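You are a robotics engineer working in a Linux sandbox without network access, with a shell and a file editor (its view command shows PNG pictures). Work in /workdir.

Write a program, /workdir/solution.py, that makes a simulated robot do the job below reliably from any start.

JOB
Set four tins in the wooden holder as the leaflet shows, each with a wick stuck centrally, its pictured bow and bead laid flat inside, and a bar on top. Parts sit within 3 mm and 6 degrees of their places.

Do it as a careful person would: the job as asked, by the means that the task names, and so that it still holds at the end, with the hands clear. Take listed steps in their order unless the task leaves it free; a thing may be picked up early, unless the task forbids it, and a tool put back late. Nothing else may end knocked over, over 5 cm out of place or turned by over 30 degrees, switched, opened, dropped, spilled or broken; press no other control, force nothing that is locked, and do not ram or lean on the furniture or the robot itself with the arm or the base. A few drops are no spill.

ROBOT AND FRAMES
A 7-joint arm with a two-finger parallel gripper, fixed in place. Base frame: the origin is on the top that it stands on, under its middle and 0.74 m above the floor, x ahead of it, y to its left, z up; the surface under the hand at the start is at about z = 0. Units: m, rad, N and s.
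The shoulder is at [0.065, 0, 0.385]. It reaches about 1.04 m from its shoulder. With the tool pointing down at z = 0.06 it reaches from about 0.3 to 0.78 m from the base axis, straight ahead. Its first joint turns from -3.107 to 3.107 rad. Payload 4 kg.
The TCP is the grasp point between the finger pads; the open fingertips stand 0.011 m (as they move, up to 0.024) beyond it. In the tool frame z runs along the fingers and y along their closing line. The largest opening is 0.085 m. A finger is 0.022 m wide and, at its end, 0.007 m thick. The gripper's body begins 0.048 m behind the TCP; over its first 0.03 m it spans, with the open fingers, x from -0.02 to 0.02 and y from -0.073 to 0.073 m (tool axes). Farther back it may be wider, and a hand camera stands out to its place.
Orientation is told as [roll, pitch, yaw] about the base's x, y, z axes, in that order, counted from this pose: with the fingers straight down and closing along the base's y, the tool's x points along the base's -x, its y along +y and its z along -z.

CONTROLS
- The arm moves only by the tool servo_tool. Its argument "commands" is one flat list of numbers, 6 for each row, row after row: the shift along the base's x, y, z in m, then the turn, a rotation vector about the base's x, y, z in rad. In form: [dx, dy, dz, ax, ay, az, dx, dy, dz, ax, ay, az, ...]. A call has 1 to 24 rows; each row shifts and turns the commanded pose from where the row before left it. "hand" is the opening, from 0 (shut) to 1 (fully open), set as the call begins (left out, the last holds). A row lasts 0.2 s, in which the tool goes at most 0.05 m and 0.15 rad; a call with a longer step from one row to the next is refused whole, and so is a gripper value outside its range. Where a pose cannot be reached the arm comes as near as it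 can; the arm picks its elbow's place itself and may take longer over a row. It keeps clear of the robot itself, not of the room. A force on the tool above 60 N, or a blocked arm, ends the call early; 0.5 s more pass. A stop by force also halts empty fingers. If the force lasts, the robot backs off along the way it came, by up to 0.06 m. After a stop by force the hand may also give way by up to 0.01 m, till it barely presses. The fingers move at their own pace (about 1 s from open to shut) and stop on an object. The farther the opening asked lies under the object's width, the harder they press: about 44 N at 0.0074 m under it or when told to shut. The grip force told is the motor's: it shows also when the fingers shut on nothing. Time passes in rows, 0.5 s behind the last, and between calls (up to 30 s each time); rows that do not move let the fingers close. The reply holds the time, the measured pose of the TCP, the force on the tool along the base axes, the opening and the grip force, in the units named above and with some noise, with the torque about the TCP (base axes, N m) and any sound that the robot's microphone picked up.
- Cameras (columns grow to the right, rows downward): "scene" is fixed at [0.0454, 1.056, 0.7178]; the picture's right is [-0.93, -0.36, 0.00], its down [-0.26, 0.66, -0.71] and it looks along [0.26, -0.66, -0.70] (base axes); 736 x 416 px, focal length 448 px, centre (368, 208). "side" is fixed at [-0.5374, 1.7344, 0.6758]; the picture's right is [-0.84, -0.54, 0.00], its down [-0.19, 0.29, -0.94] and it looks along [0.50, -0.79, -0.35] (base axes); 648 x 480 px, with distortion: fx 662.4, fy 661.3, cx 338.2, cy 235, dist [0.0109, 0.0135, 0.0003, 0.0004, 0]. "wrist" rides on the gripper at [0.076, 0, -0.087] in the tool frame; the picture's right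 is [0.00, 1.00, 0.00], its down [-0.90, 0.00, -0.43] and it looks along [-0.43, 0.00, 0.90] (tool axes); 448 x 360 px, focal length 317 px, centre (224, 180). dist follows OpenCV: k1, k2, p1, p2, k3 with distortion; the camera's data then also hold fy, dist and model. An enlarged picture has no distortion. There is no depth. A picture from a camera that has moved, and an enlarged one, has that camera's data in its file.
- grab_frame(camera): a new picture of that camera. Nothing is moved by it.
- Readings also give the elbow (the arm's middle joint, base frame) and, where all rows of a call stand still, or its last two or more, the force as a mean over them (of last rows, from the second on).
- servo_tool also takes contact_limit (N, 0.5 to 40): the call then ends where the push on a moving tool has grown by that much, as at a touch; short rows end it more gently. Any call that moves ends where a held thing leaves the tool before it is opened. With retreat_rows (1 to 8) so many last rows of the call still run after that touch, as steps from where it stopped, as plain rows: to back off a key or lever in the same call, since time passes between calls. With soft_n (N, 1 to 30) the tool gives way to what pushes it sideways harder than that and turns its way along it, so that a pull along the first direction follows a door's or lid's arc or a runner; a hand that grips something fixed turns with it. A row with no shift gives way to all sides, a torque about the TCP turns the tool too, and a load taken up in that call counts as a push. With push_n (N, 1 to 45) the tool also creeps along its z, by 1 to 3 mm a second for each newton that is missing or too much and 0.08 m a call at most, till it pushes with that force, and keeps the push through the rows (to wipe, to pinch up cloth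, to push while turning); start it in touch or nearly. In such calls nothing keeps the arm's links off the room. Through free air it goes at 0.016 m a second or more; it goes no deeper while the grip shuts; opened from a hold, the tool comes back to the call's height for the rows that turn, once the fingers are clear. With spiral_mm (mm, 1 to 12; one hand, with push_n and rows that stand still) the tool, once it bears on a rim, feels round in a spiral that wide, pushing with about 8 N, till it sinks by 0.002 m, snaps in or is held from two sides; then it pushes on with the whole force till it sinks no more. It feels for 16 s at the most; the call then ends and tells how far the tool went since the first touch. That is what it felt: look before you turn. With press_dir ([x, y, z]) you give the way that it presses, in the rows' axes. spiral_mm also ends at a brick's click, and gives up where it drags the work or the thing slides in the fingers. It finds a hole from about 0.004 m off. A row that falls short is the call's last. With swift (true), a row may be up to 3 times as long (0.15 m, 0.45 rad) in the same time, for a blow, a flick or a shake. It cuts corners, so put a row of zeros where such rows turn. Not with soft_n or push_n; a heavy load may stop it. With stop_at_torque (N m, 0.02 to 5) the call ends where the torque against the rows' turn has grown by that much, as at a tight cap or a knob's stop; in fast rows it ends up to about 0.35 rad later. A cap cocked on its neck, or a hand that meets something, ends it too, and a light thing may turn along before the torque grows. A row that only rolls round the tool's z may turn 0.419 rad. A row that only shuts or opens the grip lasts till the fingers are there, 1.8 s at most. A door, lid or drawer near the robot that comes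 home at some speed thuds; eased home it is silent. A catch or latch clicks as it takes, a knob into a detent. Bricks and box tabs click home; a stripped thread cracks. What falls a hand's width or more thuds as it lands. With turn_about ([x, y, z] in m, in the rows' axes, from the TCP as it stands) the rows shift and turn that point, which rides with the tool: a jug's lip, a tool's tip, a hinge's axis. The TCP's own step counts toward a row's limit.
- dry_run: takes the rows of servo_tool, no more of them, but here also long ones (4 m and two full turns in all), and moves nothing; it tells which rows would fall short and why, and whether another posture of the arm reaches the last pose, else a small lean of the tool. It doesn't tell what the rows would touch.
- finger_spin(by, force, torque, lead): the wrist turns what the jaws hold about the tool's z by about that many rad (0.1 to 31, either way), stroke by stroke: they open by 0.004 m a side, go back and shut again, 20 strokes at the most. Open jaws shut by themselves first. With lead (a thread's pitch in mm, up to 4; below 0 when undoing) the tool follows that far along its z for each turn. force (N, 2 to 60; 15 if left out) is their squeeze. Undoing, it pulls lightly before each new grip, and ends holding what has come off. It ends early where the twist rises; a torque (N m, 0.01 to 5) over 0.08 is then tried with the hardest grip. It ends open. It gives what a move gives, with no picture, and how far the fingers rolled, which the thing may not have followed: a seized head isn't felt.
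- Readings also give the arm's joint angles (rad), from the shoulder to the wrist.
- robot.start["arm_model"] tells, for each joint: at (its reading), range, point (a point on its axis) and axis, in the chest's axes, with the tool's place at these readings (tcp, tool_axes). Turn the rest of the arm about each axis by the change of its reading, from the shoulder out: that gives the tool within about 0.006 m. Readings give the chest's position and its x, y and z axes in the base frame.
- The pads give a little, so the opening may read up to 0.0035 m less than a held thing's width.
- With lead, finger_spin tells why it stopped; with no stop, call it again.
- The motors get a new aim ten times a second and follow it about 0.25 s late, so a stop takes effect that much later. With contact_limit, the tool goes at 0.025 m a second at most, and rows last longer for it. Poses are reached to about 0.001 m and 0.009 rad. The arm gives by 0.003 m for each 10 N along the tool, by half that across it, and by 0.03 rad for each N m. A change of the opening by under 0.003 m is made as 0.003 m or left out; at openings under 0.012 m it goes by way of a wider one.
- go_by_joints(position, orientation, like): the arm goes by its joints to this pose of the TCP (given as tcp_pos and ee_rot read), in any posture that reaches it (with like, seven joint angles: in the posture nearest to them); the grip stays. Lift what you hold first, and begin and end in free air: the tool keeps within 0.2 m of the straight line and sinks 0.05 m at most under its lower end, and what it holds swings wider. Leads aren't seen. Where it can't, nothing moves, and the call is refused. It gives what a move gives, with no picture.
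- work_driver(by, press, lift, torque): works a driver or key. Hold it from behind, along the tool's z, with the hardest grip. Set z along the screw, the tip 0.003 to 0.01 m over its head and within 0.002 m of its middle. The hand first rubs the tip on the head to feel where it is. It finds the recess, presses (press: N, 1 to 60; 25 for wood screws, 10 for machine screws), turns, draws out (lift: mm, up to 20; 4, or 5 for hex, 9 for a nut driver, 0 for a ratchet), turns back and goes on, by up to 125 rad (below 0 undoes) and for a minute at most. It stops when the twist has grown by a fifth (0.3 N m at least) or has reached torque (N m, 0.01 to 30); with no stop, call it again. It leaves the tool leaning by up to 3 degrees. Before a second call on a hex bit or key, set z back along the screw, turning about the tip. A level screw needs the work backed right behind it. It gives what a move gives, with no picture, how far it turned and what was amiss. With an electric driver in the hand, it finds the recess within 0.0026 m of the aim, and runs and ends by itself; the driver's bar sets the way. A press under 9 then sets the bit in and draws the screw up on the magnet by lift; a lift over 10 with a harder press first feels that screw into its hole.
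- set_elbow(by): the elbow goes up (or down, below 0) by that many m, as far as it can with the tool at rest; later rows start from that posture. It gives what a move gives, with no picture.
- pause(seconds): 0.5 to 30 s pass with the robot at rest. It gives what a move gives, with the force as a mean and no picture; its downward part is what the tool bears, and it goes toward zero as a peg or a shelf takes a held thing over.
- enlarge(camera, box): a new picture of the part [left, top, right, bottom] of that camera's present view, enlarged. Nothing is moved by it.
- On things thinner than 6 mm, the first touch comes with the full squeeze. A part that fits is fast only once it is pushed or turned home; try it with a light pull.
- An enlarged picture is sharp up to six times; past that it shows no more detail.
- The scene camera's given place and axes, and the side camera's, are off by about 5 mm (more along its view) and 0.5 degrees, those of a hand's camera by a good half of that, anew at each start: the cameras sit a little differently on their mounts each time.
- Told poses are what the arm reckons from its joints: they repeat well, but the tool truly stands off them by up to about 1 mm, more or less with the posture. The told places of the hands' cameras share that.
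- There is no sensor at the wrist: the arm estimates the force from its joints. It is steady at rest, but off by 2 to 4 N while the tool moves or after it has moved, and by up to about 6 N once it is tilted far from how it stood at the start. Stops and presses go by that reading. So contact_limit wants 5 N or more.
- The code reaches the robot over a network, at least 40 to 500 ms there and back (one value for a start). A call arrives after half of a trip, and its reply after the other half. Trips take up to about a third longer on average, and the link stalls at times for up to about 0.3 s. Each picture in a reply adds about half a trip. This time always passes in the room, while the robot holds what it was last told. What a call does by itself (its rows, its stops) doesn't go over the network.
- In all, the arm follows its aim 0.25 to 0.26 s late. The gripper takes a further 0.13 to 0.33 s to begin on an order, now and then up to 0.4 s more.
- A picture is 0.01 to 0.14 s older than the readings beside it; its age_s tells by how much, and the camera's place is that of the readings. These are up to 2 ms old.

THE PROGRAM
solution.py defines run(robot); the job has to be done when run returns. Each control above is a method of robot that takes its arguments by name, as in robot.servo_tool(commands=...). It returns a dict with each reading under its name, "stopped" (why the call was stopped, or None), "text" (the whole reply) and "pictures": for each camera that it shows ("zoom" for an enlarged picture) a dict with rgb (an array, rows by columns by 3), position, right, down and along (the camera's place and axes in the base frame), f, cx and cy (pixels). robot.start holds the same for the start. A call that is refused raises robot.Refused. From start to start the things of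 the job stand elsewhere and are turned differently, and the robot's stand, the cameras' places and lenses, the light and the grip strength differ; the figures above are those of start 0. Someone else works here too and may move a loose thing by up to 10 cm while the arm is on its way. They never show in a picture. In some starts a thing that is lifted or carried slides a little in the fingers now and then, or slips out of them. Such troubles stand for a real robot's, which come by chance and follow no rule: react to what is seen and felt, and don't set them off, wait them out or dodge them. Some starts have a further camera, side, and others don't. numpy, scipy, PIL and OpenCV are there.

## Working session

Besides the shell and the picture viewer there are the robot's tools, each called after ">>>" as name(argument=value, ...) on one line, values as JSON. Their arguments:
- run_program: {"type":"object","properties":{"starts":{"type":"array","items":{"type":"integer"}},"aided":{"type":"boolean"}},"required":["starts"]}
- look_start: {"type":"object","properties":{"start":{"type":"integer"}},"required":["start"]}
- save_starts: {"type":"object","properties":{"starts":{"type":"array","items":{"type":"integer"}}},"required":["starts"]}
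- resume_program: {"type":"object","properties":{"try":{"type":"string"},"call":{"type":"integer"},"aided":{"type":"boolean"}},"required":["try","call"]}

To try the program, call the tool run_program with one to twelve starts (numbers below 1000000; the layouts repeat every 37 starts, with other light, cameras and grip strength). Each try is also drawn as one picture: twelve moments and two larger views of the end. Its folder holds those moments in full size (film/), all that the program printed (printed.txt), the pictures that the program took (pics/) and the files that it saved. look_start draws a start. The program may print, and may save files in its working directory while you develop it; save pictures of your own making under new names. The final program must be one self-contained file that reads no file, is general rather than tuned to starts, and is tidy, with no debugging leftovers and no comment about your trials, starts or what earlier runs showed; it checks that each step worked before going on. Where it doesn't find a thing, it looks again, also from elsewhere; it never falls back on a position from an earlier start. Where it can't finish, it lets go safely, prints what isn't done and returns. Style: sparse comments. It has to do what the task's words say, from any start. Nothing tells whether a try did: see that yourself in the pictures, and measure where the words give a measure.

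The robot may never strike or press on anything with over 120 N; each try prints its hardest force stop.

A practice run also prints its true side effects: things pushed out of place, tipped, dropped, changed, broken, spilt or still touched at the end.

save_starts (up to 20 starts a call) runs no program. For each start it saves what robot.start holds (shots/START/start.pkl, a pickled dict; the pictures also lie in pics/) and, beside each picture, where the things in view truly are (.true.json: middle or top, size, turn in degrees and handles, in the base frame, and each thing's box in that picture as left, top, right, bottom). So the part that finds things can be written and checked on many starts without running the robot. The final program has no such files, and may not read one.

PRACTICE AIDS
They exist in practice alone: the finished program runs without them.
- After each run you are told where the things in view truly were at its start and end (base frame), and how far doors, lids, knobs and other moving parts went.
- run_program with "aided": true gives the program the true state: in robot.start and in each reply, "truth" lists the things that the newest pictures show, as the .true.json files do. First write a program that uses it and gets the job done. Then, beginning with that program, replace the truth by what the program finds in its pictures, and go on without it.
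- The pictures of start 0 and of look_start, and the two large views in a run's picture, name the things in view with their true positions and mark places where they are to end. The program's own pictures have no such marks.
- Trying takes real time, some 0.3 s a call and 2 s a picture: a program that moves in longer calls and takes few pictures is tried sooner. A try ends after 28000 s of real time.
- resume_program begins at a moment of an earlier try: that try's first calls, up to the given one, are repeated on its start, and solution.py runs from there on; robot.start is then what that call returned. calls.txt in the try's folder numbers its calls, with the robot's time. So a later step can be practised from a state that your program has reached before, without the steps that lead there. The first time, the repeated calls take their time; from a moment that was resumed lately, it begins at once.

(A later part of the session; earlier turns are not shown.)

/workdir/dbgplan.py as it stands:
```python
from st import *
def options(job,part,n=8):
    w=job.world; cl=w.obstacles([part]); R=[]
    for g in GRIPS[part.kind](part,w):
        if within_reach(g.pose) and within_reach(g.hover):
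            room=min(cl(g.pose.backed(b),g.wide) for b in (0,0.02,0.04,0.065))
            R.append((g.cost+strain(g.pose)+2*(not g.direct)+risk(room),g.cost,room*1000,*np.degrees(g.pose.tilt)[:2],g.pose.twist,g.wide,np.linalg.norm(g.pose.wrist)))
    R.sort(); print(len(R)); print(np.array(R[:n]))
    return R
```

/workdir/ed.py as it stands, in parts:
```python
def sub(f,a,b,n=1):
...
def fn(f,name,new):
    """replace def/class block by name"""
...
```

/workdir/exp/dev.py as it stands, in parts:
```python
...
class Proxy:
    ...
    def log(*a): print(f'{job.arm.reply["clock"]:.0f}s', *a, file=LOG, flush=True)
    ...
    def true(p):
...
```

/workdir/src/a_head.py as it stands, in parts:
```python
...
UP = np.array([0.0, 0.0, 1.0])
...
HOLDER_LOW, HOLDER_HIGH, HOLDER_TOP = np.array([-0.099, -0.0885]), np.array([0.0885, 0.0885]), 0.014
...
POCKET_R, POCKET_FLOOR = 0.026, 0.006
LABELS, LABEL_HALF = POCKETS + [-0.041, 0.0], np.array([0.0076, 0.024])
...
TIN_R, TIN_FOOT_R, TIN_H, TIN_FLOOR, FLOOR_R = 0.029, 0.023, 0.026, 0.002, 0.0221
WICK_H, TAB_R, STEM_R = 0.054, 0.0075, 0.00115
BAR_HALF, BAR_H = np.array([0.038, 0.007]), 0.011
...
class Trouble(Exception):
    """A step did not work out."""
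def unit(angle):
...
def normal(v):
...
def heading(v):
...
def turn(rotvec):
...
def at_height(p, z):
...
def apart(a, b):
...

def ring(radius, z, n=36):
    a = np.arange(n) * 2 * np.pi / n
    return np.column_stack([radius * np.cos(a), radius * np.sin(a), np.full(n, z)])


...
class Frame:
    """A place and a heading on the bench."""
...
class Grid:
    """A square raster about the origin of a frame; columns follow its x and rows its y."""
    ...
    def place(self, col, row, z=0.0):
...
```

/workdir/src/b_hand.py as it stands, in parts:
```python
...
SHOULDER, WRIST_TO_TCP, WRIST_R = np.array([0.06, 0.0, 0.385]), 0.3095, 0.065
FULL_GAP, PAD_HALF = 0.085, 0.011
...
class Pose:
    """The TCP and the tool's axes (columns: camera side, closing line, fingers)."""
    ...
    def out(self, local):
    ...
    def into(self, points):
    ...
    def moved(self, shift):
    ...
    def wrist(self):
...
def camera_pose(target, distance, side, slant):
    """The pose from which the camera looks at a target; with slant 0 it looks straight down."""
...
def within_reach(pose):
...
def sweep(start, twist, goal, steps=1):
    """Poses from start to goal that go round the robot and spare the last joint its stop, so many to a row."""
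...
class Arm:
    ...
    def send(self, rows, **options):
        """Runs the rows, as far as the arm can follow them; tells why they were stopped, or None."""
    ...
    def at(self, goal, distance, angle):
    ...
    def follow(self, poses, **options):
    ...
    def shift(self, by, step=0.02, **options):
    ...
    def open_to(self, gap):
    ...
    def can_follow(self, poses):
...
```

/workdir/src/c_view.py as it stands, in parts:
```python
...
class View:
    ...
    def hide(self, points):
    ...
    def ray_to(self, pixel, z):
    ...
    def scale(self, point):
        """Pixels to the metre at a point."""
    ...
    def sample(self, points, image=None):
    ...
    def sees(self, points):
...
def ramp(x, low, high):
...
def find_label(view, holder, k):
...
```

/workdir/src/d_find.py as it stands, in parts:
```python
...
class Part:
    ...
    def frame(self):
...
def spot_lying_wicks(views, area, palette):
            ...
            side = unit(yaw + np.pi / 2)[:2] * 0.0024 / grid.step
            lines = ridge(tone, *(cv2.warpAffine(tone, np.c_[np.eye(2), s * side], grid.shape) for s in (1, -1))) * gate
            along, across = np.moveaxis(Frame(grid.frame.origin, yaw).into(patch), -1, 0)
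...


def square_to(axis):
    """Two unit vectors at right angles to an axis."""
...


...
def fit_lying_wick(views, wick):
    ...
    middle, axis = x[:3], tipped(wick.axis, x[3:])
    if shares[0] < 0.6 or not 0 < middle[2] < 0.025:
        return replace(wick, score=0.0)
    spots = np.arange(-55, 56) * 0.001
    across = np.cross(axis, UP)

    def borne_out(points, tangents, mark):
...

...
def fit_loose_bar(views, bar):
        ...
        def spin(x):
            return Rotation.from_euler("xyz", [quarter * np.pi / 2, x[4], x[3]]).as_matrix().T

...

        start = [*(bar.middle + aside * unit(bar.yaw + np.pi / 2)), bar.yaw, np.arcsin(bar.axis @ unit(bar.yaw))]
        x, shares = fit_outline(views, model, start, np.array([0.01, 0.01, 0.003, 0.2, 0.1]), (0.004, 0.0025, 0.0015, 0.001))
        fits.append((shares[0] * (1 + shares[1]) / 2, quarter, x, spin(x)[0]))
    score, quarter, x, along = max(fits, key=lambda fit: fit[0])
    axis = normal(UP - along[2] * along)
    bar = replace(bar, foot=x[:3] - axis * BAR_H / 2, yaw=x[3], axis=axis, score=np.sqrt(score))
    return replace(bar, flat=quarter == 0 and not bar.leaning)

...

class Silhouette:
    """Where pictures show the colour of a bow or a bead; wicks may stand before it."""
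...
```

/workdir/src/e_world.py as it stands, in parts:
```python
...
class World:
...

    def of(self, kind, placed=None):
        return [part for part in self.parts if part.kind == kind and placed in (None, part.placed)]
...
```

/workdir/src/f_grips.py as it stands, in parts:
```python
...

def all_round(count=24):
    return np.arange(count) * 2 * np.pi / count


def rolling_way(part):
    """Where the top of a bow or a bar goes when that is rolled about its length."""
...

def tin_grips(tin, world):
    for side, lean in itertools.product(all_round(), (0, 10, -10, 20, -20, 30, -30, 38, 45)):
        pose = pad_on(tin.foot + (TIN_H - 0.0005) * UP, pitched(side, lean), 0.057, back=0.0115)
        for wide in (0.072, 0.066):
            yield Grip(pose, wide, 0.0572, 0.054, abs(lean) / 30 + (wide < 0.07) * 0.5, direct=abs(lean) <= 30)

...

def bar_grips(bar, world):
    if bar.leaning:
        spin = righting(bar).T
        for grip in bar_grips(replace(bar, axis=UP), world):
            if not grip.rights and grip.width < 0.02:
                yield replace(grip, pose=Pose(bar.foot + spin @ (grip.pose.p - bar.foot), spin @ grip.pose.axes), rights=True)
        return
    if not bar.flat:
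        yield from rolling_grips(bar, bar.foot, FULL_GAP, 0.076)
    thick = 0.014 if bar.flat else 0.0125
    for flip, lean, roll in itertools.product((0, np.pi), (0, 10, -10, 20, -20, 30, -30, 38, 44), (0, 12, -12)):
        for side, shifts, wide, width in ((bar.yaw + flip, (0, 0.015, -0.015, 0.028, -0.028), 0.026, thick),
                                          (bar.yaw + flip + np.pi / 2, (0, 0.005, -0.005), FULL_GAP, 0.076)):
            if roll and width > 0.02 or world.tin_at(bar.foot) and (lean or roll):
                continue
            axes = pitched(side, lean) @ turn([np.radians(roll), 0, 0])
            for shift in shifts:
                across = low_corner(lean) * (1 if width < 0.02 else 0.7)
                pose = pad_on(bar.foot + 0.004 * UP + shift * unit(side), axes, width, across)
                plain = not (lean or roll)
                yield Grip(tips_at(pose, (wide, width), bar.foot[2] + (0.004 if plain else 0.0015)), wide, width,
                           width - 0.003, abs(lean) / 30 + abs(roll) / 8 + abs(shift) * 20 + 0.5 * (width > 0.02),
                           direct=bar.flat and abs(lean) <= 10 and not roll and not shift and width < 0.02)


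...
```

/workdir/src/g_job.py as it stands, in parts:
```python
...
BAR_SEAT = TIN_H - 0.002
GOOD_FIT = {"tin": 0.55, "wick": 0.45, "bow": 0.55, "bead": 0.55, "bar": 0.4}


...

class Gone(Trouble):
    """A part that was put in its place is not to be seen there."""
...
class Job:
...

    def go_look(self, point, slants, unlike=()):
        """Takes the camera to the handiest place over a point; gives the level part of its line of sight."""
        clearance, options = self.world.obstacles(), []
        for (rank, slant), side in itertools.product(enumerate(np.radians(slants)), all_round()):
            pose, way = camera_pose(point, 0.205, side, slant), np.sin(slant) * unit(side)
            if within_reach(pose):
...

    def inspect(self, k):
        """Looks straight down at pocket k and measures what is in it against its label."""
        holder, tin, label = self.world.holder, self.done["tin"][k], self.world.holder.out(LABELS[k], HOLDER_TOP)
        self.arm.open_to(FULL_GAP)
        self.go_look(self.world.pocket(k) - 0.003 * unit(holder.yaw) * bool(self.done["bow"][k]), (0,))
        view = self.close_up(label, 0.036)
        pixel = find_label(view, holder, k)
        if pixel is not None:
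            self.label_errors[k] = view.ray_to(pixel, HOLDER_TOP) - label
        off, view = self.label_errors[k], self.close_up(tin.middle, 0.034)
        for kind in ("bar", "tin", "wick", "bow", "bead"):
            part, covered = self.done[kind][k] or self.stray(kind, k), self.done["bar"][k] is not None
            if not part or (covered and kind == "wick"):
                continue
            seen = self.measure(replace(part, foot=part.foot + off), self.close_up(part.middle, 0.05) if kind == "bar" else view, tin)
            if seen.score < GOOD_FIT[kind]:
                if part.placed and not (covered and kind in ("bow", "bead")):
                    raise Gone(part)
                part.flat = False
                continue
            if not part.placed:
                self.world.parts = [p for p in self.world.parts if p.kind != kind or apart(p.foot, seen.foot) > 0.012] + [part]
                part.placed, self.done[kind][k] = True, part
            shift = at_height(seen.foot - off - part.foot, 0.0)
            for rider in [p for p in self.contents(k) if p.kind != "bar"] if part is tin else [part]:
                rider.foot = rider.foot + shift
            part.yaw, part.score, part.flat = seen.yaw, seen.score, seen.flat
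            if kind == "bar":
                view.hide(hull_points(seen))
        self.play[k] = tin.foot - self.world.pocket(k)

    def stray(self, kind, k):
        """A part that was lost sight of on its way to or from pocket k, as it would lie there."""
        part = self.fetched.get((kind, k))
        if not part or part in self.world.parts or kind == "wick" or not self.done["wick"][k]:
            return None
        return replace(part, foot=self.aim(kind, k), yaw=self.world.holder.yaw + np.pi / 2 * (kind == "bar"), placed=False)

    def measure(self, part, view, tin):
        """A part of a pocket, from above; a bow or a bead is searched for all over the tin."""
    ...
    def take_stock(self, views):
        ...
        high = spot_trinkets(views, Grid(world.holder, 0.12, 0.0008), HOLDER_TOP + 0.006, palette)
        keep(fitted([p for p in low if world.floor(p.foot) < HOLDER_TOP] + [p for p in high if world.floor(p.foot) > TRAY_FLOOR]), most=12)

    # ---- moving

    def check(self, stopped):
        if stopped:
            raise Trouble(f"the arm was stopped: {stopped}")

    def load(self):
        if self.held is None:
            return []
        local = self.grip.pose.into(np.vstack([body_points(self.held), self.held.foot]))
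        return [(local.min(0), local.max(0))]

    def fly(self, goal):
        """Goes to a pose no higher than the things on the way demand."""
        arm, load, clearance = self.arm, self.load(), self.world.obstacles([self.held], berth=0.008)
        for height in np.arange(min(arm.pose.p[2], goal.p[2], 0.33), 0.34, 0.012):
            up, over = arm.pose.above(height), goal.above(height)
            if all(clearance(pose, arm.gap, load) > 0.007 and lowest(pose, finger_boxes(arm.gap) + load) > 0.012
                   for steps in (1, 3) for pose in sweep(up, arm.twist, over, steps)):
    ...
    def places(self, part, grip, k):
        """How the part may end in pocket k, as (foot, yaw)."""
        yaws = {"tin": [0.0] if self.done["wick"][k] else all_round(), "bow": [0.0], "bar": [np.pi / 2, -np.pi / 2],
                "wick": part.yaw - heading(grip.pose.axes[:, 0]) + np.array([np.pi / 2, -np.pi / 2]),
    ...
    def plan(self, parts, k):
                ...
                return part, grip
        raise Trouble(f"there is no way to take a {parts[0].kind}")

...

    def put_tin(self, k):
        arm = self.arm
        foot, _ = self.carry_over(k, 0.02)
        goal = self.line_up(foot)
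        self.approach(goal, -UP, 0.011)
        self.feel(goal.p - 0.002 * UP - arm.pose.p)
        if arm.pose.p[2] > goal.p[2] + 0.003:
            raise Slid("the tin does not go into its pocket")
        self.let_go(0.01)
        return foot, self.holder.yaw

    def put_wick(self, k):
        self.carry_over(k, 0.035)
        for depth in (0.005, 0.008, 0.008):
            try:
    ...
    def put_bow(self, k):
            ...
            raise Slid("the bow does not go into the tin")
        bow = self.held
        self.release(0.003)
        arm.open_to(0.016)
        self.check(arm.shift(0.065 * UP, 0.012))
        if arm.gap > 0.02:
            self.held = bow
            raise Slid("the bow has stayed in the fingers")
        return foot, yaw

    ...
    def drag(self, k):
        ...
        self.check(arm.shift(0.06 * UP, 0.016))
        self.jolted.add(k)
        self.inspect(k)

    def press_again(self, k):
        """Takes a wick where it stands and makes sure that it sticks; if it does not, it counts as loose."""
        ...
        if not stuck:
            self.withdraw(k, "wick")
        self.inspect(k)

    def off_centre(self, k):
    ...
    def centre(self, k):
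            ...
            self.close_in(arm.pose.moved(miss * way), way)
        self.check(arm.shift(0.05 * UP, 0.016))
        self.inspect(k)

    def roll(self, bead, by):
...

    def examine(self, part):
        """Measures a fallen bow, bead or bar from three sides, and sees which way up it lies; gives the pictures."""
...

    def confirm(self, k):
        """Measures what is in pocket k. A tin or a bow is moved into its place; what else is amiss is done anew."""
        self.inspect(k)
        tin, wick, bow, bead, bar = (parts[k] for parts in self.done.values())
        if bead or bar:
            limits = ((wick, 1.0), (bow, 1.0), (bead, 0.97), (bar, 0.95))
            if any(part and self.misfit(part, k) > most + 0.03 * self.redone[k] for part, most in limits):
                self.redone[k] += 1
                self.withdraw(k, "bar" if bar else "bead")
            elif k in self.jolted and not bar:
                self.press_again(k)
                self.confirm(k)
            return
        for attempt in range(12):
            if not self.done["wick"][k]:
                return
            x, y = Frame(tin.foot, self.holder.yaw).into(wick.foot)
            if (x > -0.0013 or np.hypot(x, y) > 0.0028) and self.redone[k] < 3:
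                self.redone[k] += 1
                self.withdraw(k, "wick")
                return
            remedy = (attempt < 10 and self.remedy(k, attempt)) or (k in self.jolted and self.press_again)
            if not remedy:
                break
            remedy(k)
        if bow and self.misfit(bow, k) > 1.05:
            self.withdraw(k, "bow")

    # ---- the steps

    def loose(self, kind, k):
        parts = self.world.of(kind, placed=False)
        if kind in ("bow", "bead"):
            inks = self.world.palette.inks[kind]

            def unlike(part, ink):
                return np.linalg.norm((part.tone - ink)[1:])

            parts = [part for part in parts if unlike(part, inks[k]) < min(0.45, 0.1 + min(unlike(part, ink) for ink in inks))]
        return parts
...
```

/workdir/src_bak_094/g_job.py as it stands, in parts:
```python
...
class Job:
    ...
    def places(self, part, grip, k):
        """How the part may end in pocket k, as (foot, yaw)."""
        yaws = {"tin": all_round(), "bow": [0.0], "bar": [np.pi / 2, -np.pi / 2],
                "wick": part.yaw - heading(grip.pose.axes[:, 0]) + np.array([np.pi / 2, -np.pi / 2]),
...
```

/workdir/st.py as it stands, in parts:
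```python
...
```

```bash
cd /workdir && sed -n 247,262p runs/088_start14/log.txt | cut -c1-170; sed -n 186,200p runs/088_start19/log.txt | cut -c1-170; T=$(sed -n 252p runs/088_start14/log.txt | cut -d's' -f1); awk -v t=$T '{x=$2+0} x>=t-2 && x<=t+9' runs/088_start14/trace.txt | tr -s ' ' | sed 's/ q \[[^]]*\]//' | cut -c1-170;  T=$(sed -n 190p runs/088_start19/log.txt | cut -d's' -f1); awk -v t=$T '{x=$2+0} x>=t-2 && x<=t+9' runs/088_start19/trace.txt | tr -s ' ' | sed 's/ q \[[^]]*\]//'| cut -c1-170
```

```text
788s   look #98 bow [  44.06 -143.47    4.  ] yaw 4.4 sc 0.93 d [-0.05  0.5 ] 0.1 TRUE [  43.18 -144.02    8.  ] yaw 4 tilt 0
792s   feel [ -0.1    0.16 -13.8 ] False z 29.6 F [ 0.9  0.2 -0.4]
797s   took gap 0.0226 17.3 q [ 1.   0.8 -0.   2.   0.1  0.4 -1. ]
800s   look #99 tin [-45.89  43.1    6.  ] yaw -0.0 sc 1.00 d [-0.11 -0.11] 0.0 TRUE [-46.71  42.03  19.  ] yaw 134 tilt 0
800s   look #100 bow [-34.85  42.71  71.48] yaw 0.0 sc 0.81 d [ 0.31 -0.12] -0.0 TRUE [-35.71  42.02  75.  ] yaw -0 tilt 0
805s   feel [ -0.44   0.19 -17.88] False z 42.9 F [ 1.  -0.6 -0.6]
!! bow 1: the bow has stayed in the fingers
819s   feel [ 0.14 -0.3  -9.7 ] False z 26.6 F [ 1.3 -0.6 -1. ]
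823s   parked
827s INSPECT #102 0 | tin [0.47 0.02] 0.0 m0.16 s0.99 t0 | wick [-1.35 -0.25] 0.0 m0.61 s1.00 t0
834s   look #103 tin [-46.35  43.28   6.  ] yaw -0.0 sc 0.98 d [-0.82  0.26] 0.0 TRUE [-46.71  42.03  19.  ] yaw 134 tilt 0
836s   look #104 tin [-45.92  43.35   6.  ] yaw -0.0 sc 0.98 d [-0.38  0.33] 0.0 TRUE [-46.71  42.03  19.  ] yaw 134 tilt 0
846s   glide left 0.09
848s   look #105 tin [-46.73  43.17   6.  ] yaw -0.0 sc 0.98 d [-1.19  0.15] 0.0 TRUE [-46.71  42.03  19.  ] yaw 135 tilt 0
851s   W centred 0
856s INSPECT #107 0 | tin [-0.07 -0.06] 0.0 m0.03 s1.00 t0 | wick [-1.47 -0.3 ] 0.0 m0.50 s1.00 t0
733s   feel [  0.53   0.09 -14.35] False z 30.0 F [0.  0.2 2. ]
739s   took gap 0.0229 18.2 q [ 0.9  0.8 -0.1  1.9  0.2  0.4 -0.9]
742s   look #73 tin [46.19 43.08  6.  ] yaw -0.2 sc 1.00 d [-0.13 -0.41] 0.0 TRUE [46.71 43.19 19.  ] yaw -51 tilt 0
742s   look #74 bow [56.84 42.27 71.21] yaw 0.0 sc 0.60 d [-0.93 -1.13] -0.1 TRUE [58.71 42.16 77.  ] yaw -0 tilt 0
753s   feel [ -0.26  -0.28 -18.71] False z 43.1 F [1.2 1.3 1.4]
!! bow 2: the bow has stayed in the fingers
768s   feel [ 0.28  0.42 -9.7 ] False z 27.0 F [1.3 0.7 0.9]
772s   parked
777s INSPECT #76 1 | tin [0.47 0.45] 0.0 m0.22 s1.00 t0 | wick [-1.52 -0.32] 0.0 m0.71 s1.00 t0
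797s   W examined bow [-158.96 -140.25    0.  ] yaw 89.3 sc 0.87 flat True [0. 0. 1.] TRUE [-157.78 -140.27    4.  ] yaw 90 tilt 0
797s PLAN 1 bow [-158.96 -140.25    0.  ] yaw 89.3 sc 0.87 cost 0.0 direct True rights False lean [ 0. -0.  0.] twist 0.18 w 0.032
805s   look #80 bow [-158.35 -140.46    0.  ] yaw 89.5 sc 0.96 d [ 0.62 -0.21] 0.3 TRUE [-157.78 -140.27    4.  ] yaw 90 tilt 0
809s   feel [ -0.22   0.11 -13.75] False z 26.1 F [-0.7  0.3  1.2]
814s   took gap 0.0229 18.3 q [ 1.4  0.8 -0.   2.2  0.1  0.2  0.1]
819s   look #81 tin [46.67 42.71  6.  ] yaw -0.2 sc 1.00 d [ 0.2  -0.74] 0.0 TRUE [46.71 43.19 19.  ] yaw -52 tilt 0
681 803s servo 4 [ 0.2 -0.4 -38.1 -0. -0. -1.2] -> [192.4 544.1 61.2] [ -3. -2. 3141.] F [1. 0. 0.] 0.0226 
682 805s servo 6 [ -0.4 0.2 -17.9 0. 0. 0. ] -> [191.9 543.5 43.1] [ -3. -2. 3141.] F [ 1. -1. -1.] 0.0226 
683 806s servo 1 [0. 0. 0. 0. 0. 0.] -> [192.2 543.9 43.3] [ -3. -2. 3141.] F [ 1. -1. 0.] 0.0254 
684 807s servo 1 [0. 0. 0. 0. 0. 0.] -> [192.2 543.9 43.3] [ -3. -2. 3141.] F [ 1. -1. 0.] 0.0254 
685 809s servo 1 [0. 0. 0. 0. 0. 0.] -> [192.2 543.8 43.2] [ -3. -2. 3140.] F [ 0. -1. 0.] 0.0226 
686 811s servo 6 [ 0. 0. 65. 0. 0. 0.] -> [192. 544.1 108.4] [ -3. -2. 3141.] F [ 0. -0. -1.] 0.0226 
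687 812s servo 2 [ 0. 0. 20. 0. 0. 0.] -> [191.8 544. 127.6] [ -3. -2. 3141.] F [ 0. 0. -0.] 0.0226 
561 753s servo 7 [ -0.3 -0.3 -18.7 0. 0. 0. ] -> [334.5 544.7 43. ] [ -2. -4. -3136.] F [1. 1. 1.] 0.0229 
562 755s servo 1 [0. 0. 0. 0. 0. 0.] -> [334.4 544.7 43. ] [ -2. -4. -3136.] F [1. 1. 2.] 0.0252 
563 756s servo 1 [0. 0. 0. 0. 0. 0.] -> [334.4 544.7 43. ] [ -2. -4. -3136.] F [1. 1. 2.] 0.0252 
564 757s servo 1 [0. 0. 0. 0. 0. 0.] -> [334.5 544.6 42.9] [ -2. -4. -3136.] F [1. 1. 1.] 0.0229 
565 759s servo 6 [ 0. 0. 65. 0. 0. 0.] -> [334.4 544.4 107.7] [ -2. -4. -3136.] F [ 2. 1. -1.] 0.0229 
566 760s servo 2 [ 0. 0. 20. 0. 0. 0.] -> [334.9 544.8 127.7] [ -2. -4. -3136.] F [ 1. 1. -2.] 0.0229 
```

```bash
cd /workdir && python - <<'E'
from ed import *
sub('g_job','''        bow = self.held
        self.release(0.003)
        arm.open_to(0.016)
        self.check(arm.shift(0.065 * UP, 0.012))
''','''        bow = self.held
        for by in (0.003, 0.0045):
            self.release(by)
            arm.open_to(0.016)
            if arm.gap < 0.02:
                break
        self.check(arm.shift(0.065 * UP, 0.012))
''')
E
python - <<'E'
from dbgplan import *
job=state('runs/088_start14/state_bar2_1643.pkl'); w=job.world
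bar=w.of('bar',False)[0]; print(bar.foot*1000,np.degrees(bar.yaw),bar.flat,'radial',np.degrees(heading(bar.foot-SHOULDER)),apart(bar.foot,SHOULDER), 'wall',w.wall, 'leaflet',w.leaflet.origin*1000,np.degrees(w.leaflet.yaw), w.leaflet.into(bar.foot)*1000)
options(job,bar)
S,h=survey('runs/088_start14',1)
v=showing(S,bar.foot)[0]; im=bgr(v); dots(im,v,body_points(bar)[::5]); cv2.imwrite('pics/m.png',im)
E
```

```text
[ 16.52 504.03   0.  ] 90.83407302823855 False radial 94.93019753149035 0.505901227923184 wall 0.452 leaflet [449.16 509.46   0.  ] 358.49376970839 [-432.35  -16.8 ]
181
[[  1.43  -1.5   12.61  -0.68  47.     1.95   0.09   0.56]
 [  2.     0.    39.     0.    -0.    -0.07   0.03   0.51]
 [  2.3    0.3   39.     0.    -0.    -0.07   0.03   0.52]
 [  2.3    0.3   39.     0.    -0.    -0.07   0.03   0.49]
 [  2.33   0.33  39.   -10.    -0.15  -0.06   0.03   0.56]
 [  2.33   0.33  39.    10.     0.15  -0.08   0.03   0.46]
 [  2.54   0.5   39.     0.    -0.     1.5    0.09   0.51]
 [  2.56   0.56  39.     0.    -0.    -0.07   0.03   0.54]]
```

View /workdir/pics/m.png

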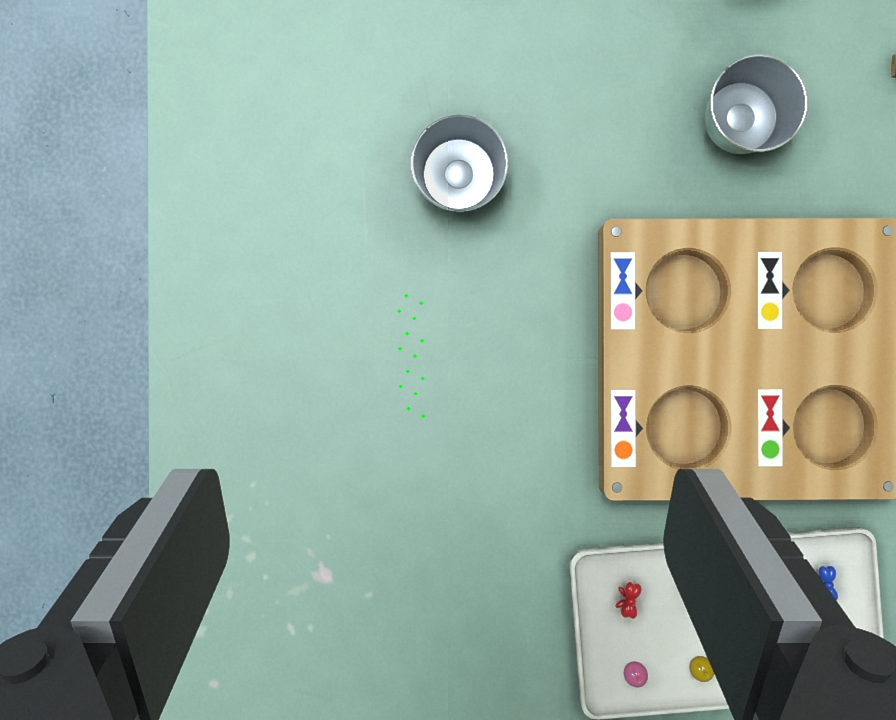

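```bash
cd /workdir && python - <<'E'
from dbgplan import *
job=state('runs/088_start14/state_bar2_1643.pkl'); w=job.world
bar=w.of('bar',False)[1]; print(bar.foot*1000,np.degrees(bar.yaw),bar.flat,'radial',np.degrees(heading(bar.foot-SHOULDER)),apart(bar.foot,SHOULDER), 'wall',w.wall, w.leaflet.into(bar.foot)*1000)
options(job,bar)
S,h=survey('runs/088_start14',1)
v=showing(S,bar.foot)[0]; im=bgr(v); dots(im,v,body_points(bar)[::5]); cv2.imwrite('pics/m.png',cv2.resize(im,None,fx=.7,fy=.7))
# farthest things over all saved starts
import json
for s in range(20):
    T=json.load(open(glob.glob(f'shots/{s}/pics/*scene.true.json')[0])); T=T['things'] if isinstance(T,dict) else T
    r=sorted([(round(apart(t['centre'],SHOULDER),3),t['name'].split()[-1]) for t in T if t['name'].split()[-1] in GRIPS])[::-1][:2]
    print(s,r,end=' ')
E
```

```text
[447.69 790.41   0.  ] 156.35271302133305 True radial 63.872389323450605 0.8803754766119793 wall 0.452 [ -8.85 280.82]
6
[[ 21.78   1.77 -12.51  34.81 -15.24   0.06   0.09   0.7 ]
 [ 21.88   1.87 -12.51  34.81 -15.24   0.06   0.09   0.7 ]
 [ 24.47   1.87 -15.1   34.81 -15.24   0.06   0.09   0.69]
 [ 24.62   2.07 -15.06  40.31 -17.65   0.06   0.09   0.68]
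 [ 24.71   2.07 -15.14  40.31 -17.65   0.06   0.09   0.67]
 [ 25.41   1.97 -15.94  40.31 -17.65   0.06   0.09   0.68]]
0 [(0.811, 'bar'), (0.689, 'tin')] 1 [(0.701, 'bar'), (0.698, 'tin')] 2 [(0.763, 'bar'), (0.69, 'bar')] 3 [(0.821, 'bar'), (0.784, 'tin')] 4 [(0.884, 'bar'), (0.84, 'tin')] 5 [(0.837, 'bar'), (0.837, 'bar')] 6 [(0.88, 'bar'), (0.795, 'tin')] 7 [(0.798, 'tin'), (0.717, 'bar')] 8 [(0.876, 'bar'), (0.777, 'tin')] 9 [(0.896, 'bar'), (0.895, 'tin')] 10 [(0.793, 'bar'), (0.743, 'tin')] 11 [(0.9, 'tin'), (0.809, 'bar')] 12 [(0.863, 'tin'), (0.858, 'bar')] 13 [(0.771, 'bar'), (0.688, 'tin')] 14 [(0.879, 'bar'), (0.813, 'bar')] 15 [(0.806, 'tin'), (0.793, 'tin')] 16 [(0.686, 'bar'), (0.628, 'bar')] 17 [(0.759, 'tin'), (0.749, 'bar')] 18 [(0.905, 'bar'), (0.845, 'bar')] 19 [(0.852, 'bar'), (0.767, 'tin')] 
```

View /workdir/pics/m.png

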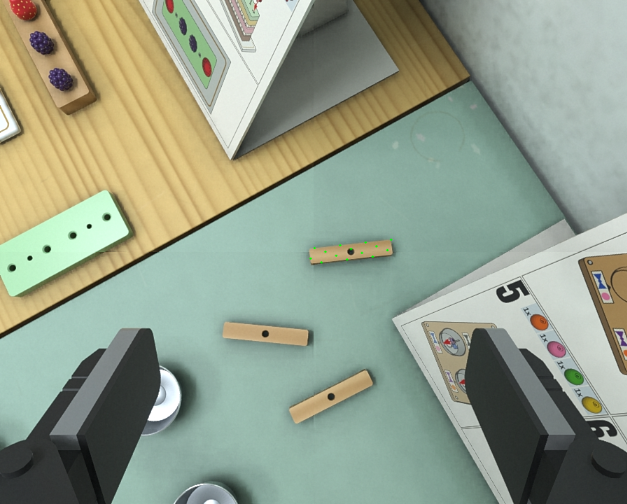

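```bash
cd /workdir && python - <<'E'
import re,glob,numpy as np
from collections import Counter
C=Counter()
for f in sorted(glob.glob('runs/0[6-8]*_start*/log.txt')):
    L=open(f).read().split('\n')
    for i,l in enumerate(L):
        m=re.search(r'PLAN \S+ (bar|tin) \[(.*?)\].*direct (\w+) rights (\w+) lean \[(.*?)\] twist (\S+) w (\S+)',l)
        if not m: continue
        lean=np.linalg.norm(np.array(m[5].split(),float))
        if lean<5 or m[4]=='True': continue
        res=None
        for x in L[i+1:i+14]:
            if 'PLAN' in x: break
            if x.startswith('!!'): res=x[9:40]; break
            if 'parked' in x or 'INSPECT' in x: res='ok'; break
        C[m[1],int(round(lean)),m[7],res]+=1
        if res not in('ok',None): print(f[5:16],l[:150],res)
print(sorted(C.items(),key=str))
E
```

```text
070_start10 2711s PLAN 3 bar [147.57 273.47   0.  ] yaw 129.4 sc 0.88 cost 1.17 direct False rights False lean [ 13. -15.   0.] twist -0.53 w 0.085  the arm was stopped: stopped i
070_start5/ 272s PLAN 3 tin [-98.57 321.56   0.  ] yaw 0.0 sc 0.96 cost 0.33 direct True rights False lean [10. -0.  0.] twist 0.11 w 0.072  the arm was stopped: stopped i
070_start8/ 1142s PLAN 2 bar [ 62.47 246.86   0.  ] yaw 58.7 sc 0.93 cost 0.33 direct True rights False lean [ 9. -5.  0.] twist -0.16 w 0.026  the arm was stopped: stopped i
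088_start19 4370s PLAN 3 bar [ 34.78 331.96   0.  ] yaw 89.2 sc 0.95 cost 1.27 direct False rights False lean [38. -0.  0.] twist 0.37 w 0.026  the grip on a bar failed
[(('bar', 10, '0.026', ' the arm was stopped: stopped i'), 1), (('bar', 10, '0.026', 'ok'), 7), (('bar', 10, '0.085', 'ok'), 6), (('bar', 12, '0.026', 'ok'), 1), (('bar', 16, '0.026', 'ok'), 1), (('bar', 19, '0.085', 'ok'), 1), (('bar', 20, '0.026', 'ok'), 2), (('bar', 20, '0.085', ' the arm was stopped: stopped i'), 1), (('bar', 20, '0.085', 'ok'), 2), (('bar', 21, '0.085', 'ok'), 1), (('bar', 30, '0.026', 'ok'), 4), (('bar', 30, '0.085', 'ok'), 2), (('bar', 38, '0.026', ' the grip on a bar failed'), 1), (('bar', 38, '0.026', 'ok'), 3), (('bar', 40, '0.026', 'ok'), 2), (('bar', 9, '0.026', 'ok'), 4), (('tin', 10, '0.072', ' the arm was stopped: stopped i'), 1), (('tin', 10, '0.072', 'ok'), 12), (('tin', 20, '0.072', 'ok'), 14), (('tin', 30, '0.072', 'ok'), 4), (('tin', 38, '0.072', 'ok'), 2)]
```

```bash
cd /workdir && python - <<'E'
from ed import *
# undo yaw bookkeeping
sub('g_job','''yaws = {"tin": [0.0] if self.done["wick"][k] else all_round(), "bow"''','''yaws = {"tin": all_round(), "bow"''')
fn('g_job','put_tin','''
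    def put_tin(self, k):
        foot, _ = self.carry_over(k, 0.02)
        self.seat(self.line_up(foot))
        return foot, 0.0

    def seat(self, goal):
        """Lowers the held tin into its pocket and lets go."""
        self.approach(goal, -UP, 0.011)
        self.feel(goal.p - 0.002 * UP - self.arm.pose.p)
        if self.arm.pose.p[2] > goal.p[2] + 0.003:
            raise Slid("the tin does not go into its pocket")
        self.let_go(0.01)
''')
sub('g_job','''class Gone(Trouble):''','''class NoGrip(Trouble):
    """The hand cannot get at a part where it lies."""


class Gone(Trouble):''')
sub('g_job','raise Trouble(f"there is no way to take a {parts[0].kind}")','raise NoGrip(f"there is no way to take a {parts[0].kind}")')
sub('g_job','GOOD_FIT = {"tin": 0.55, "wick": 0.45, "bow": 0.55, "bead": 0.55, "bar": 0.4}','''GOOD_FIT = {"tin": 0.55, "wick": 0.45, "bow": 0.55, "bead": 0.55, "bar": 0.4}
SURE_FIT = 0.8''')
sub('g_job','def go_look(self, point, slants, unlike=()):','def go_look(self, point, slants, unlike=(), distance=0.205):')
sub('g_job','camera_pose(point, 0.205, side, slant)','camera_pose(point, distance, side, slant)')
fn('g_job','inspect','''
    def inspect(self, k):
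        """Looks straight down at pocket k and measures what is in it against its label; tells whether the tin holds litter."""
        world, tin, label = self.world, self.done["tin"][k], self.holder.out(LABELS[k], HOLDER_TOP)
        self.arm.open_to(FULL_GAP)
        self.go_look(world.pocket(k) - 0.003 * unit(self.holder.yaw) * bool(self.done["bow"][k]), (0,))
        view = self.close_up(label, 0.036)
        pixel = find_label(view, self.holder, k)
        if pixel is not None:
            self.label_errors[k] = view.ray_to(pixel, HOLDER_TOP) - label
        off, view = self.label_errors[k], self.close_up(tin.middle, 0.034)
        for kind in ("bar", "tin", "wick", "bow", "bead"):
            part, covered = self.done[kind][k] or self.stray(kind, k), self.done["bar"][k] is not None
            if not part or (covered and kind == "wick"):
                continue
            seen = self.measure(replace(part, foot=part.foot + off), self.close_up(part.middle, 0.05) if kind == "bar" else view, tin)
            shift = at_height(seen.foot - off - part.foot, 0.0)
            if not part.placed:
                if seen.score < SURE_FIT or np.linalg.norm(shift) > 0.005 or abs(self.twist_off(seen)) > 0.4:
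                    continue
                world.parts = [p for p in world.parts if p.kind != kind or apart(p.foot, seen.foot) > 0.012] + [part]
                part.placed, self.done[kind][k] = True, part
            if seen.score < (SURE_FIT - 0.1 if kind == "bar" else GOOD_FIT[kind]):
                if not (covered and kind in ("bow", "bead")):
                    raise Gone(part)
                part.flat = False
                continue
            if kind == "wick" and self.done["bow"][k] and np.linalg.norm(shift) > 0.0009:
                self.jolted.add(k)
            for rider in [p for p in self.contents(k) if p.kind != "bar"] if part is tin else [part]:
                rider.foot = rider.foot + shift
            part.yaw, part.score, part.flat = seen.yaw, seen.score, seen.flat
            if kind == "bar":
                view.hide(hull_points(seen))
        self.play[k] = tin.foot - world.pocket(k)
        for part in self.contents(k)[1:] + [bead for bead in world.of("bead", placed=False) if world.tin_at(bead.foot)]:
            view.hide(hull_points(part) + off)
        return gaudy_area(view, tin.foot + off, world.palette) > 50e-6
''')
sub('d_find','''class Silhouette:''','''def gaudy_area(view, place, palette):
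    """How much of the floor of a tin is taken up by vivid or dark things."""
    grid = Grid(Frame(place), FLOOR_R, 0.0005)
    points = grid.points(place[2] + TIN_FLOOR + 0.005)
    found = (view.sample(points, palette.gaudy(view)) > 0.5) & view.sees(points) & (np.linalg.norm(grid.local, axis=-1) < FLOOR_R)
    return ndimage.binary_opening(found, np.ones((6, 6))).sum() * grid.step ** 2


class Silhouette:''')
sub('d_find','''def square_to(axis):''','''def slid(image, by):
    """The image with each pixel taken from so many columns and rows farther on."""
    return cv2.warpAffine(image, np.c_[np.eye(2), -np.asarray(by)], image.shape[1::-1], borderMode=cv2.BORDER_REPLICATE)


def rod_marks(view, kind, scale, angle, palette):
    """Where a picture shows the middle line of a bar, or a wick's stem, that runs at this angle."""
    along, across = (unit(angle + a)[:2] * 0.001 * scale for a in (0, np.pi / 2))
    if kind == "wick":
        marks = ridge(view.tone, slid(view.tone, 2.4 * across), slid(view.tone, -2.4 * across)) * palette.creamy(view)
    else:
        over, on = (np.sqrt((slid(view.tone, 0.7 * d) - slid(view.tone, -0.7 * d)) ** 2 @ np.float32(EDGE)) for d in (across, along))
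        edges = ramp(over - on, 0.03, 0.12)
        edges = np.max([slid(edges, d * across) for d in (-1.5, -0.75, 0, 0.75, 1.5)], axis=0)
        marks = np.minimum(slid(edges, 7 * across), slid(edges, -7 * across)) * palette.wooden(view)
    return cv2.dilate(np.float32(marks), np.ones((3, 3)))


def spot_rods(views, kind, grid, relief, palette):
    """Bars or wicks as they may have come to rest, at any slope, on a relief."""
    if kind == "bar":
        spots, depths, shown = np.linspace(-0.032, 0.032, 13), np.full(13, 0.005), np.linspace(-0.035, 0.035, 12)
        yaws, slopes = np.arange(0, 180, 4), np.arange(-48, 49, 8)
    else:  # from where it balances
        spots, depths, shown = np.linspace(-0.012, 0.04, 13), np.r_[TAB_R, np.full(12, STEM_R)], np.linspace(-0.002, 0.04, 12)
        yaws, slopes = np.arange(0, 360, 5), np.arange(-15, 58, 8)
    marks = {view: [rod_marks(view, kind, view.scale(grid.frame.origin + 0.025 * UP), angle, palette) for angle in all_round() [:12]]
             for view in views}
    best, axes, middles = np.zeros(grid.shape, np.float32), np.zeros((*grid.shape, 3)), grid.points(0)
    for yaw in np.radians(yaws):
        heights = [np.max([slid(relief, spot * np.cos(slope) / grid.step * unit(yaw)[:2]) + depth * np.cos(slope) - spot * np.sin(slope)
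                           for spot, depth in zip(spots, depths)], axis=0) for slope in np.radians(slopes)]
        for slope, height in zip(np.radians(slopes), heights):
            cells = np.nonzero((height < np.min(heights, axis=0) + 0.0015) & (height > 0.0075))
            if not len(cells[0]):
                continue
            axis, scores = np.cos(slope) * unit(grid.frame.yaw + yaw) + np.sin(slope) * UP, []
            points = (grid.points(0)[cells] + np.outer(height[cells], UP))[:, None] + np.outer(shown, axis)
            for view in views:
                angle = heading(view.axes[:2] @ axis)
                seen = view.sees(points)
                scores.append((view.sample(points, marks[view][int(round(angle / np.pi * 12)) % 12]) * seen).sum(1) / np.maximum(seen.sum(1), 7))
            score = np.mean(scores, axis=0)
            better = score > best[cells]
            cells = tuple(index[better] for index in cells)
            best[cells], axes[cells], middles[cells] = score[better], axis, points[better, 0] - shown[0] * axis
    found = []
    for cell in summits(best, 0.35, 3)[:8]:
        middle, axis = middles[cell], axes[cell]
        up = normal(UP - axis[2] * axis)
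        found.append(Part("bar", middle - up * BAR_H / 2, heading(axis), up, score=best[cell], flat=False) if kind == "bar"
                     else Part("wick", middle + spots[0] * axis, heading(axis), axis, score=best[cell]))
    return found


def square_to(axis):''')
sub('d_find','all_round() [:12]','all_round()[:12]')
fn('f_grips','all_round','')
sub('a_head','def ring(radius','''def all_round(count=24):
    return np.arange(count) * 2 * np.pi / count


def ring(radius''')
sub('a_head','    a = np.arange(n) * 2 * np.pi / n\n','    a = all_round(n)\n')
sub('d_find','ridge(tone, *(cv2.warpAffine(tone, np.c_[np.eye(2), s * side], grid.shape) for s in (1, -1))) * gate','ridge(tone, slid(tone, side), slid(tone, -side)) * gate')
sub('d_find','not 0 < middle[2] < 0.025','not 0 < middle[2] < 0.045')
sub('d_find','across = np.cross(axis, UP)\n','across = normal(np.cross(axis, UP))\n')
sub('d_find','[quarter * np.pi / 2, x[4], x[3]]','[x[5], x[4], x[3]]')
sub('d_find','bar.yaw, np.arcsin(bar.axis @ unit(bar.yaw))]','bar.yaw, np.arcsin(bar.axis @ unit(bar.yaw)), quarter * np.pi / 2]')
sub('d_find','np.array([0.01, 0.01, 0.003, 0.2, 0.1]), (0.004, 0.0025, 0.0015, 0.001))','np.array([0.01, 0.01, 0.003, 0.2, 0.1, 0.1]), (0.004, 0.0025, 0.0015, 0.001))')
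sub('d_find','fits.append((shares[0] * (1 + shares[1]) / 2, quarter, x, spin(x)[0]))\n    score, quarter, x, along =','fits.append((shares[0] * (1 + shares[1]) / 2, x, spin(x)[0]))\n    score, x, along =')
sub('d_find','flat=quarter == 0 and not bar.leaning','flat=abs(x[5]) < 0.25 and not bar.leaning')
sub('e_world','''    def of(self, kind''','''    def relief(self, grid, radius):
        """The heights of the holder and of what is in its place there, each point widened by a radius."""
        heights = np.float32(self.on_holder(grid.points(0)) * (POCKET_FLOOR + TIN_FLOOR))
        points = np.vstack([self.fixtures] + [body_points(part) for part in self.parts if part.placed and part.kind != "wick"])
        points = points[inside(grid.frame.into(points), grid.mid * grid.step)]
        np.maximum.at(heights, tuple(grid.cell(points).round().astype(int).T[::-1]), points[:, 2])
        return ndimage.grey_dilation(heights, footprint=np.linalg.norm(Grid(grid.frame, radius, grid.step).local, axis=-1) <= radius)

    def of(self, kind''')
sub('g_job','''if world.floor(p.foot) > TRAY_FLOOR]), most=12)
''','''if world.floor(p.foot) > TRAY_FLOOR]), most=12)
        missing = [kind for kind in ("bar", "wick") if len(world.of(kind)) < 4]
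        near, grid = self.holder_views() if missing else [], Grid(world.holder, 0.13, 0.002)
        for kind in missing:
            rods = spot_rods(near, kind, grid, world.relief(grid, 0.0061 if kind == "bar" else 0.003), palette)
            rods = [fit_loose_bar(near, rod) if kind == "bar" else fit_lying_wick(near, rod) for rod in rods]
            keep([rod for rod in rods if rod.score > 0.6 or kind == "wick"])

    def holder_views(self):
        """Sharp pictures of the holder from four sides, with the wicks and bars that are in their places masked."""
        views, ways = [], []
        for _ in range(4):
            ways.append(self.go_look(self.holder.origin + 0.02 * UP, (-20, 20, -12, 12, 0), ways, 0.3))
            views.append(self.sharp_picture())
        for view, part in itertools.product(views, self.world.of("bar", placed=True)):
            view.hide(hull_points(part))
        for view, part in itertools.product(views, self.world.of("wick", placed=True)):
            view.hide(np.vstack([part.foot + ring(0.002, z, 8) for z in (0.0, WICK_H)]))
        return views
''')
# grips
sub('f_grips','''def tin_grips(tin, world):
    for side, lean in itertools.product(all_round(), (0, 10, -10, 20, -20, 30, -30, 38, 45)):''','''def tin_grips(tin, world):
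    """A tin that is to be tipped out is taken with the hand leaning the other way."""
    for side, lean in itertools.product(all_round(), (0, 10, -10, 20, -20, 30, -30, 38, 45) if tin.flat else (-38, -32, -26)):''')
sub('f_grips','''            yield Grip(pose, wide, 0.0572, 0.054, abs(lean) / 30 + (wide < 0.07) * 0.5, direct=abs(lean) <= 30)''',
'''            cost = abs(lean) / 30 if tin.flat else (38 + lean) / 10
            yield Grip(pose, wide, 0.0572, 0.054, cost + (wide < 0.07) * 0.5, direct=tin.flat and abs(lean) <= 30)''')
fn('f_grips','bar_grips','''
def bar_grips(bar, world):
    if bar.leaning:
        spin = righting(bar).T
        for grip in bar_grips(replace(bar, axis=UP), world):
            if not grip.rights and grip.width < 0.02:
                yield replace(grip, pose=Pose(bar.foot + spin @ (grip.pose.p - bar.foot), spin @ grip.pose.axes), rights=True)
        return
    if not bar.flat and not world.on_holder(bar.foot):
        yield from rolling_grips(bar, bar.foot, FULL_GAP, 0.076)
    wide, width, doubt = (0.026, 0.014, 0.0) if bar.flat else (0.029, 0.0115, 0.0045)
    for flip, lean, roll in itertools.product((0, np.pi), (0, 10, -10, 20, -20, 30, -30, 38, 44), (0, 12, -12)):
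        plain, z = not (lean or roll), bar.foot[2] + (0.0015 if lean or roll else 0.004)
        side = bar.yaw + flip
        axes = pitched(side, lean) @ turn([np.radians(roll), 0, 0])
        for shift in (0, 0.015, -0.015, 0.028, -0.028, 0.036, -0.036):
            pose = pad_on(bar.foot + 0.004 * UP + shift * unit(side), axes, width, low_corner(lean))
            yield Grip(tips_at(pose, (wide, width), z), wide, width, width - doubt - 0.003, abs(lean) / 30 + abs(roll) / 8 + (shift / 0.028) ** 2,
                       direct=bar.flat and abs(lean) <= 10 and not roll and not shift, doubt=doubt)
        side = bar.yaw + flip + np.pi / 2
        for shift in () if roll else (0, 0.005, -0.005):
            pose = pad_on(bar.foot + 0.004 * UP + shift * unit(side), pitched(side, lean), 0.076, 0.7 * low_corner(lean))
            yield Grip(tips_at(pose, (FULL_GAP, 0.076), z), FULL_GAP, 0.076, 0.073, abs(lean) / 30 + abs(shift) * 20 + 0.5)
''')
sub('f_grips','plain, z = not (lean or roll), bar.foot[2]','z = bar.foot[2]')
sub('g_job','''    def examine(self, part):''','''    def rake(self, part):
        """Draws a part that the hand cannot grip toward the robot, under the shut fingertips."""
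        arm, world, options = self.arm, self.world, []
        clearance, points = world.obstacles([part]), body_points(part)
        for side, lean, swing in itertools.product(all_round(), (0, 20, 30, 38, 45), (0, 0.5, -0.5, 1, -1)):
            by = 0.06 * unit(heading(SHOULDER - part.foot) + swing)
            start = tips_at(pad_on(part.middle, pitched(side, lean), 0.0, low_corner(lean)), [0.0], points[:, 2].max())
            if within_reach(start) and within_reach(start.moved(0.03 * UP)):
                options.append((strain(start) + lean / 60 + abs(swing), start, by))
        for _, start, by in sorted(options, key=lambda option: option[0]):
            if (all(world.floor(p) <= part.foot[2] + 0.002 and not world.cluttered(p) for s in (0.5, 1) for p in points[::4] + s * by)
                    and all(clearance(start.moved(shift), 0.0) > 0.005 for shift in (0.03 * UP, 0 * by, by / 2, by))):
                break
        else:
            raise Trouble(f"a {part.kind} is out of reach")
        arm.open_to(0.0)
        self.travel(start.moved(0.03 * UP))
        self.approach(start, -UP, 0.005)
        self.feel(-0.01 * UP)
        self.check(arm.shift(-0.001 * UP))
        self.check(arm.shift(by, 0.005))
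        self.check(arm.shift(0.04 * UP))
        self.look_again()

    def pouring_poses(self):
        """Poses over a bare place that take the held tin well past lying on its side."""
        clearance, options = self.world.obstacles([self.held]), []
        for (rank, spot), side, (lean, z) in itertools.product(enumerate(self.free_spots(self.held)[:90:6]), all_round(),
                                                               ((88, 0.068), (88, 0.1), (78, 0.06))):
            poses = [Pose(spot + z * UP, pitched(side, a)) for a in np.linspace(0, lean, 5)]
            if all(within_reach(pose) for pose in poses):
                options.append((max(strain(pose) for pose in poses) + 0.03 * rank - lean / 15 + 20 * z, poses))
        for _, poses in sorted(options, key=lambda option: option[0]):
            if (all(clearance(pose, self.arm.gap) > 0.004 and pose.wrist[2] + SHOULDER[2] > WRIST_R + 0.01 for pose in poses[::-1])
                    and self.arm.can_follow(sweep(self.arm.pose, self.arm.twist, poses[0])[::3] + poses)):
                return poses
        raise Trouble("there is no room to tip a tin out")

    def tip_out(self, k):
        """Empties a tin over the bench and puts it back as it stood; its wick is stuck and stays."""
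        arm, world, tin, wick = self.arm, self.world, self.done["tin"][k], self.done["wick"][k]
        tin.flat = False
        try:
            self.take([tin], None)
        finally:
            tin.flat = True
        self.withdraw(k, *self.done)
        world.parts = [part for part in world.parts if part is tin or apart(part.middle, tin.foot) > TIN_R]
        poses = self.pouring_poses()
        self.travel(poses[0])
        self.check(arm.follow(poses[1:]))
        self.check(arm.send([[0, 0, z, 0, 0, 0] for z in (0.015, -0.015) * 5]))
        self.check(arm.follow(poses[-2::-1]))
        self.travel(self.grip.pose.moved(0.03 * UP))
        self.seat(self.grip.pose)
        for part in filter(None, (tin, wick)):
            part.placed, self.done[part.kind][k] = True, part
        if wick:
            world.parts.append(wick)
            self.jolted.add(k)
        self.look_again()

    def examine(self, part):''')
fn('g_job','confirm','''
    def confirm(self, k):
        """Measures what is in pocket k. A tin or a bow is moved into its place; what else is amiss is done anew."""
        littered = self.inspect(k)
        wick, bow, bead, bar = (self.done[kind][k] for kind in ("wick", "bow", "bead", "bar"))
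        limits = ((wick, 1.0), (bow, 1.0), (bead, 0.97), (bar, 0.95))
        if littered and not bar:
            self.tip_out(k)
        elif not (bead or bar):
            self.adjust(k)
        elif littered or any(part and self.misfit(part, k) > most + 0.03 * self.redone[k] for part, most in limits):
            self.redone[k] += 1
            self.withdraw(k, "bar" if bar else "bead")
        elif k in self.jolted and not bar:
            self.press_again(k)
        else:
            self.unchecked.discard(k)

    def adjust(self, k):
        """Corrects a tin with no bead in it yet."""
        tin, wick, bow = (self.done[kind][k] for kind in ("tin", "wick", "bow"))
        for attempt in range(12):
            if not self.done["wick"][k]:
                break
            x, y = Frame(tin.foot, self.holder.yaw).into(wick.foot)
            if (x > -0.0013 or np.hypot(x, y) > 0.0028) and self.redone[k] < 3:
                self.redone[k] += 1
                self.withdraw(k, "wick")
                break
            remedy = (attempt < 10 and self.remedy(k, attempt)) or (k in self.jolted and self.press_again)
            if not remedy:
                break
            remedy(k)
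            self.inspect(k)
        if bow and self.done["wick"][k] and self.misfit(bow, k) > 1.05:
            self.withdraw(k, "bow")
        else:
            self.unchecked.discard(k)
''')
sub('g_job','''        self.jolted.add(k)
        self.inspect(k)

    def press_again''','''        self.jolted.add(k)

    def press_again''')
sub('g_job','''            self.withdraw(k, "wick")
        self.inspect(k)
''','''            self.withdraw(k, "wick")
''')
sub('g_job','''        self.check(arm.shift(0.05 * UP, 0.016))
        self.inspect(k)
''','''        self.check(arm.shift(0.05 * UP, 0.016))
''')
E
grep -n "def put(self" -B2 -A62 src/g_job.py >/dev/null; grep -n "expected = max(was" -A8 src/g_job.py
```

```text
787:        expected = max(was, (aim - tin.foot) @ way + reached)
788-        bow.foot = bow.foot + (expected - was) * way
789-        self.inspect(k)
790-        if expected > was:
791-            lies = (bow.foot - tin.foot) @ way
792-            self.bow_back += np.clip((0.5 if lies > was + 0.0003 else 1.0) * (lies - expected), -0.0005, 0.0005)
793-
794-    def drag(self, k):
795-        """Presses the fingertips on the bow, astride the wick, and draws it toward its place."""
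```

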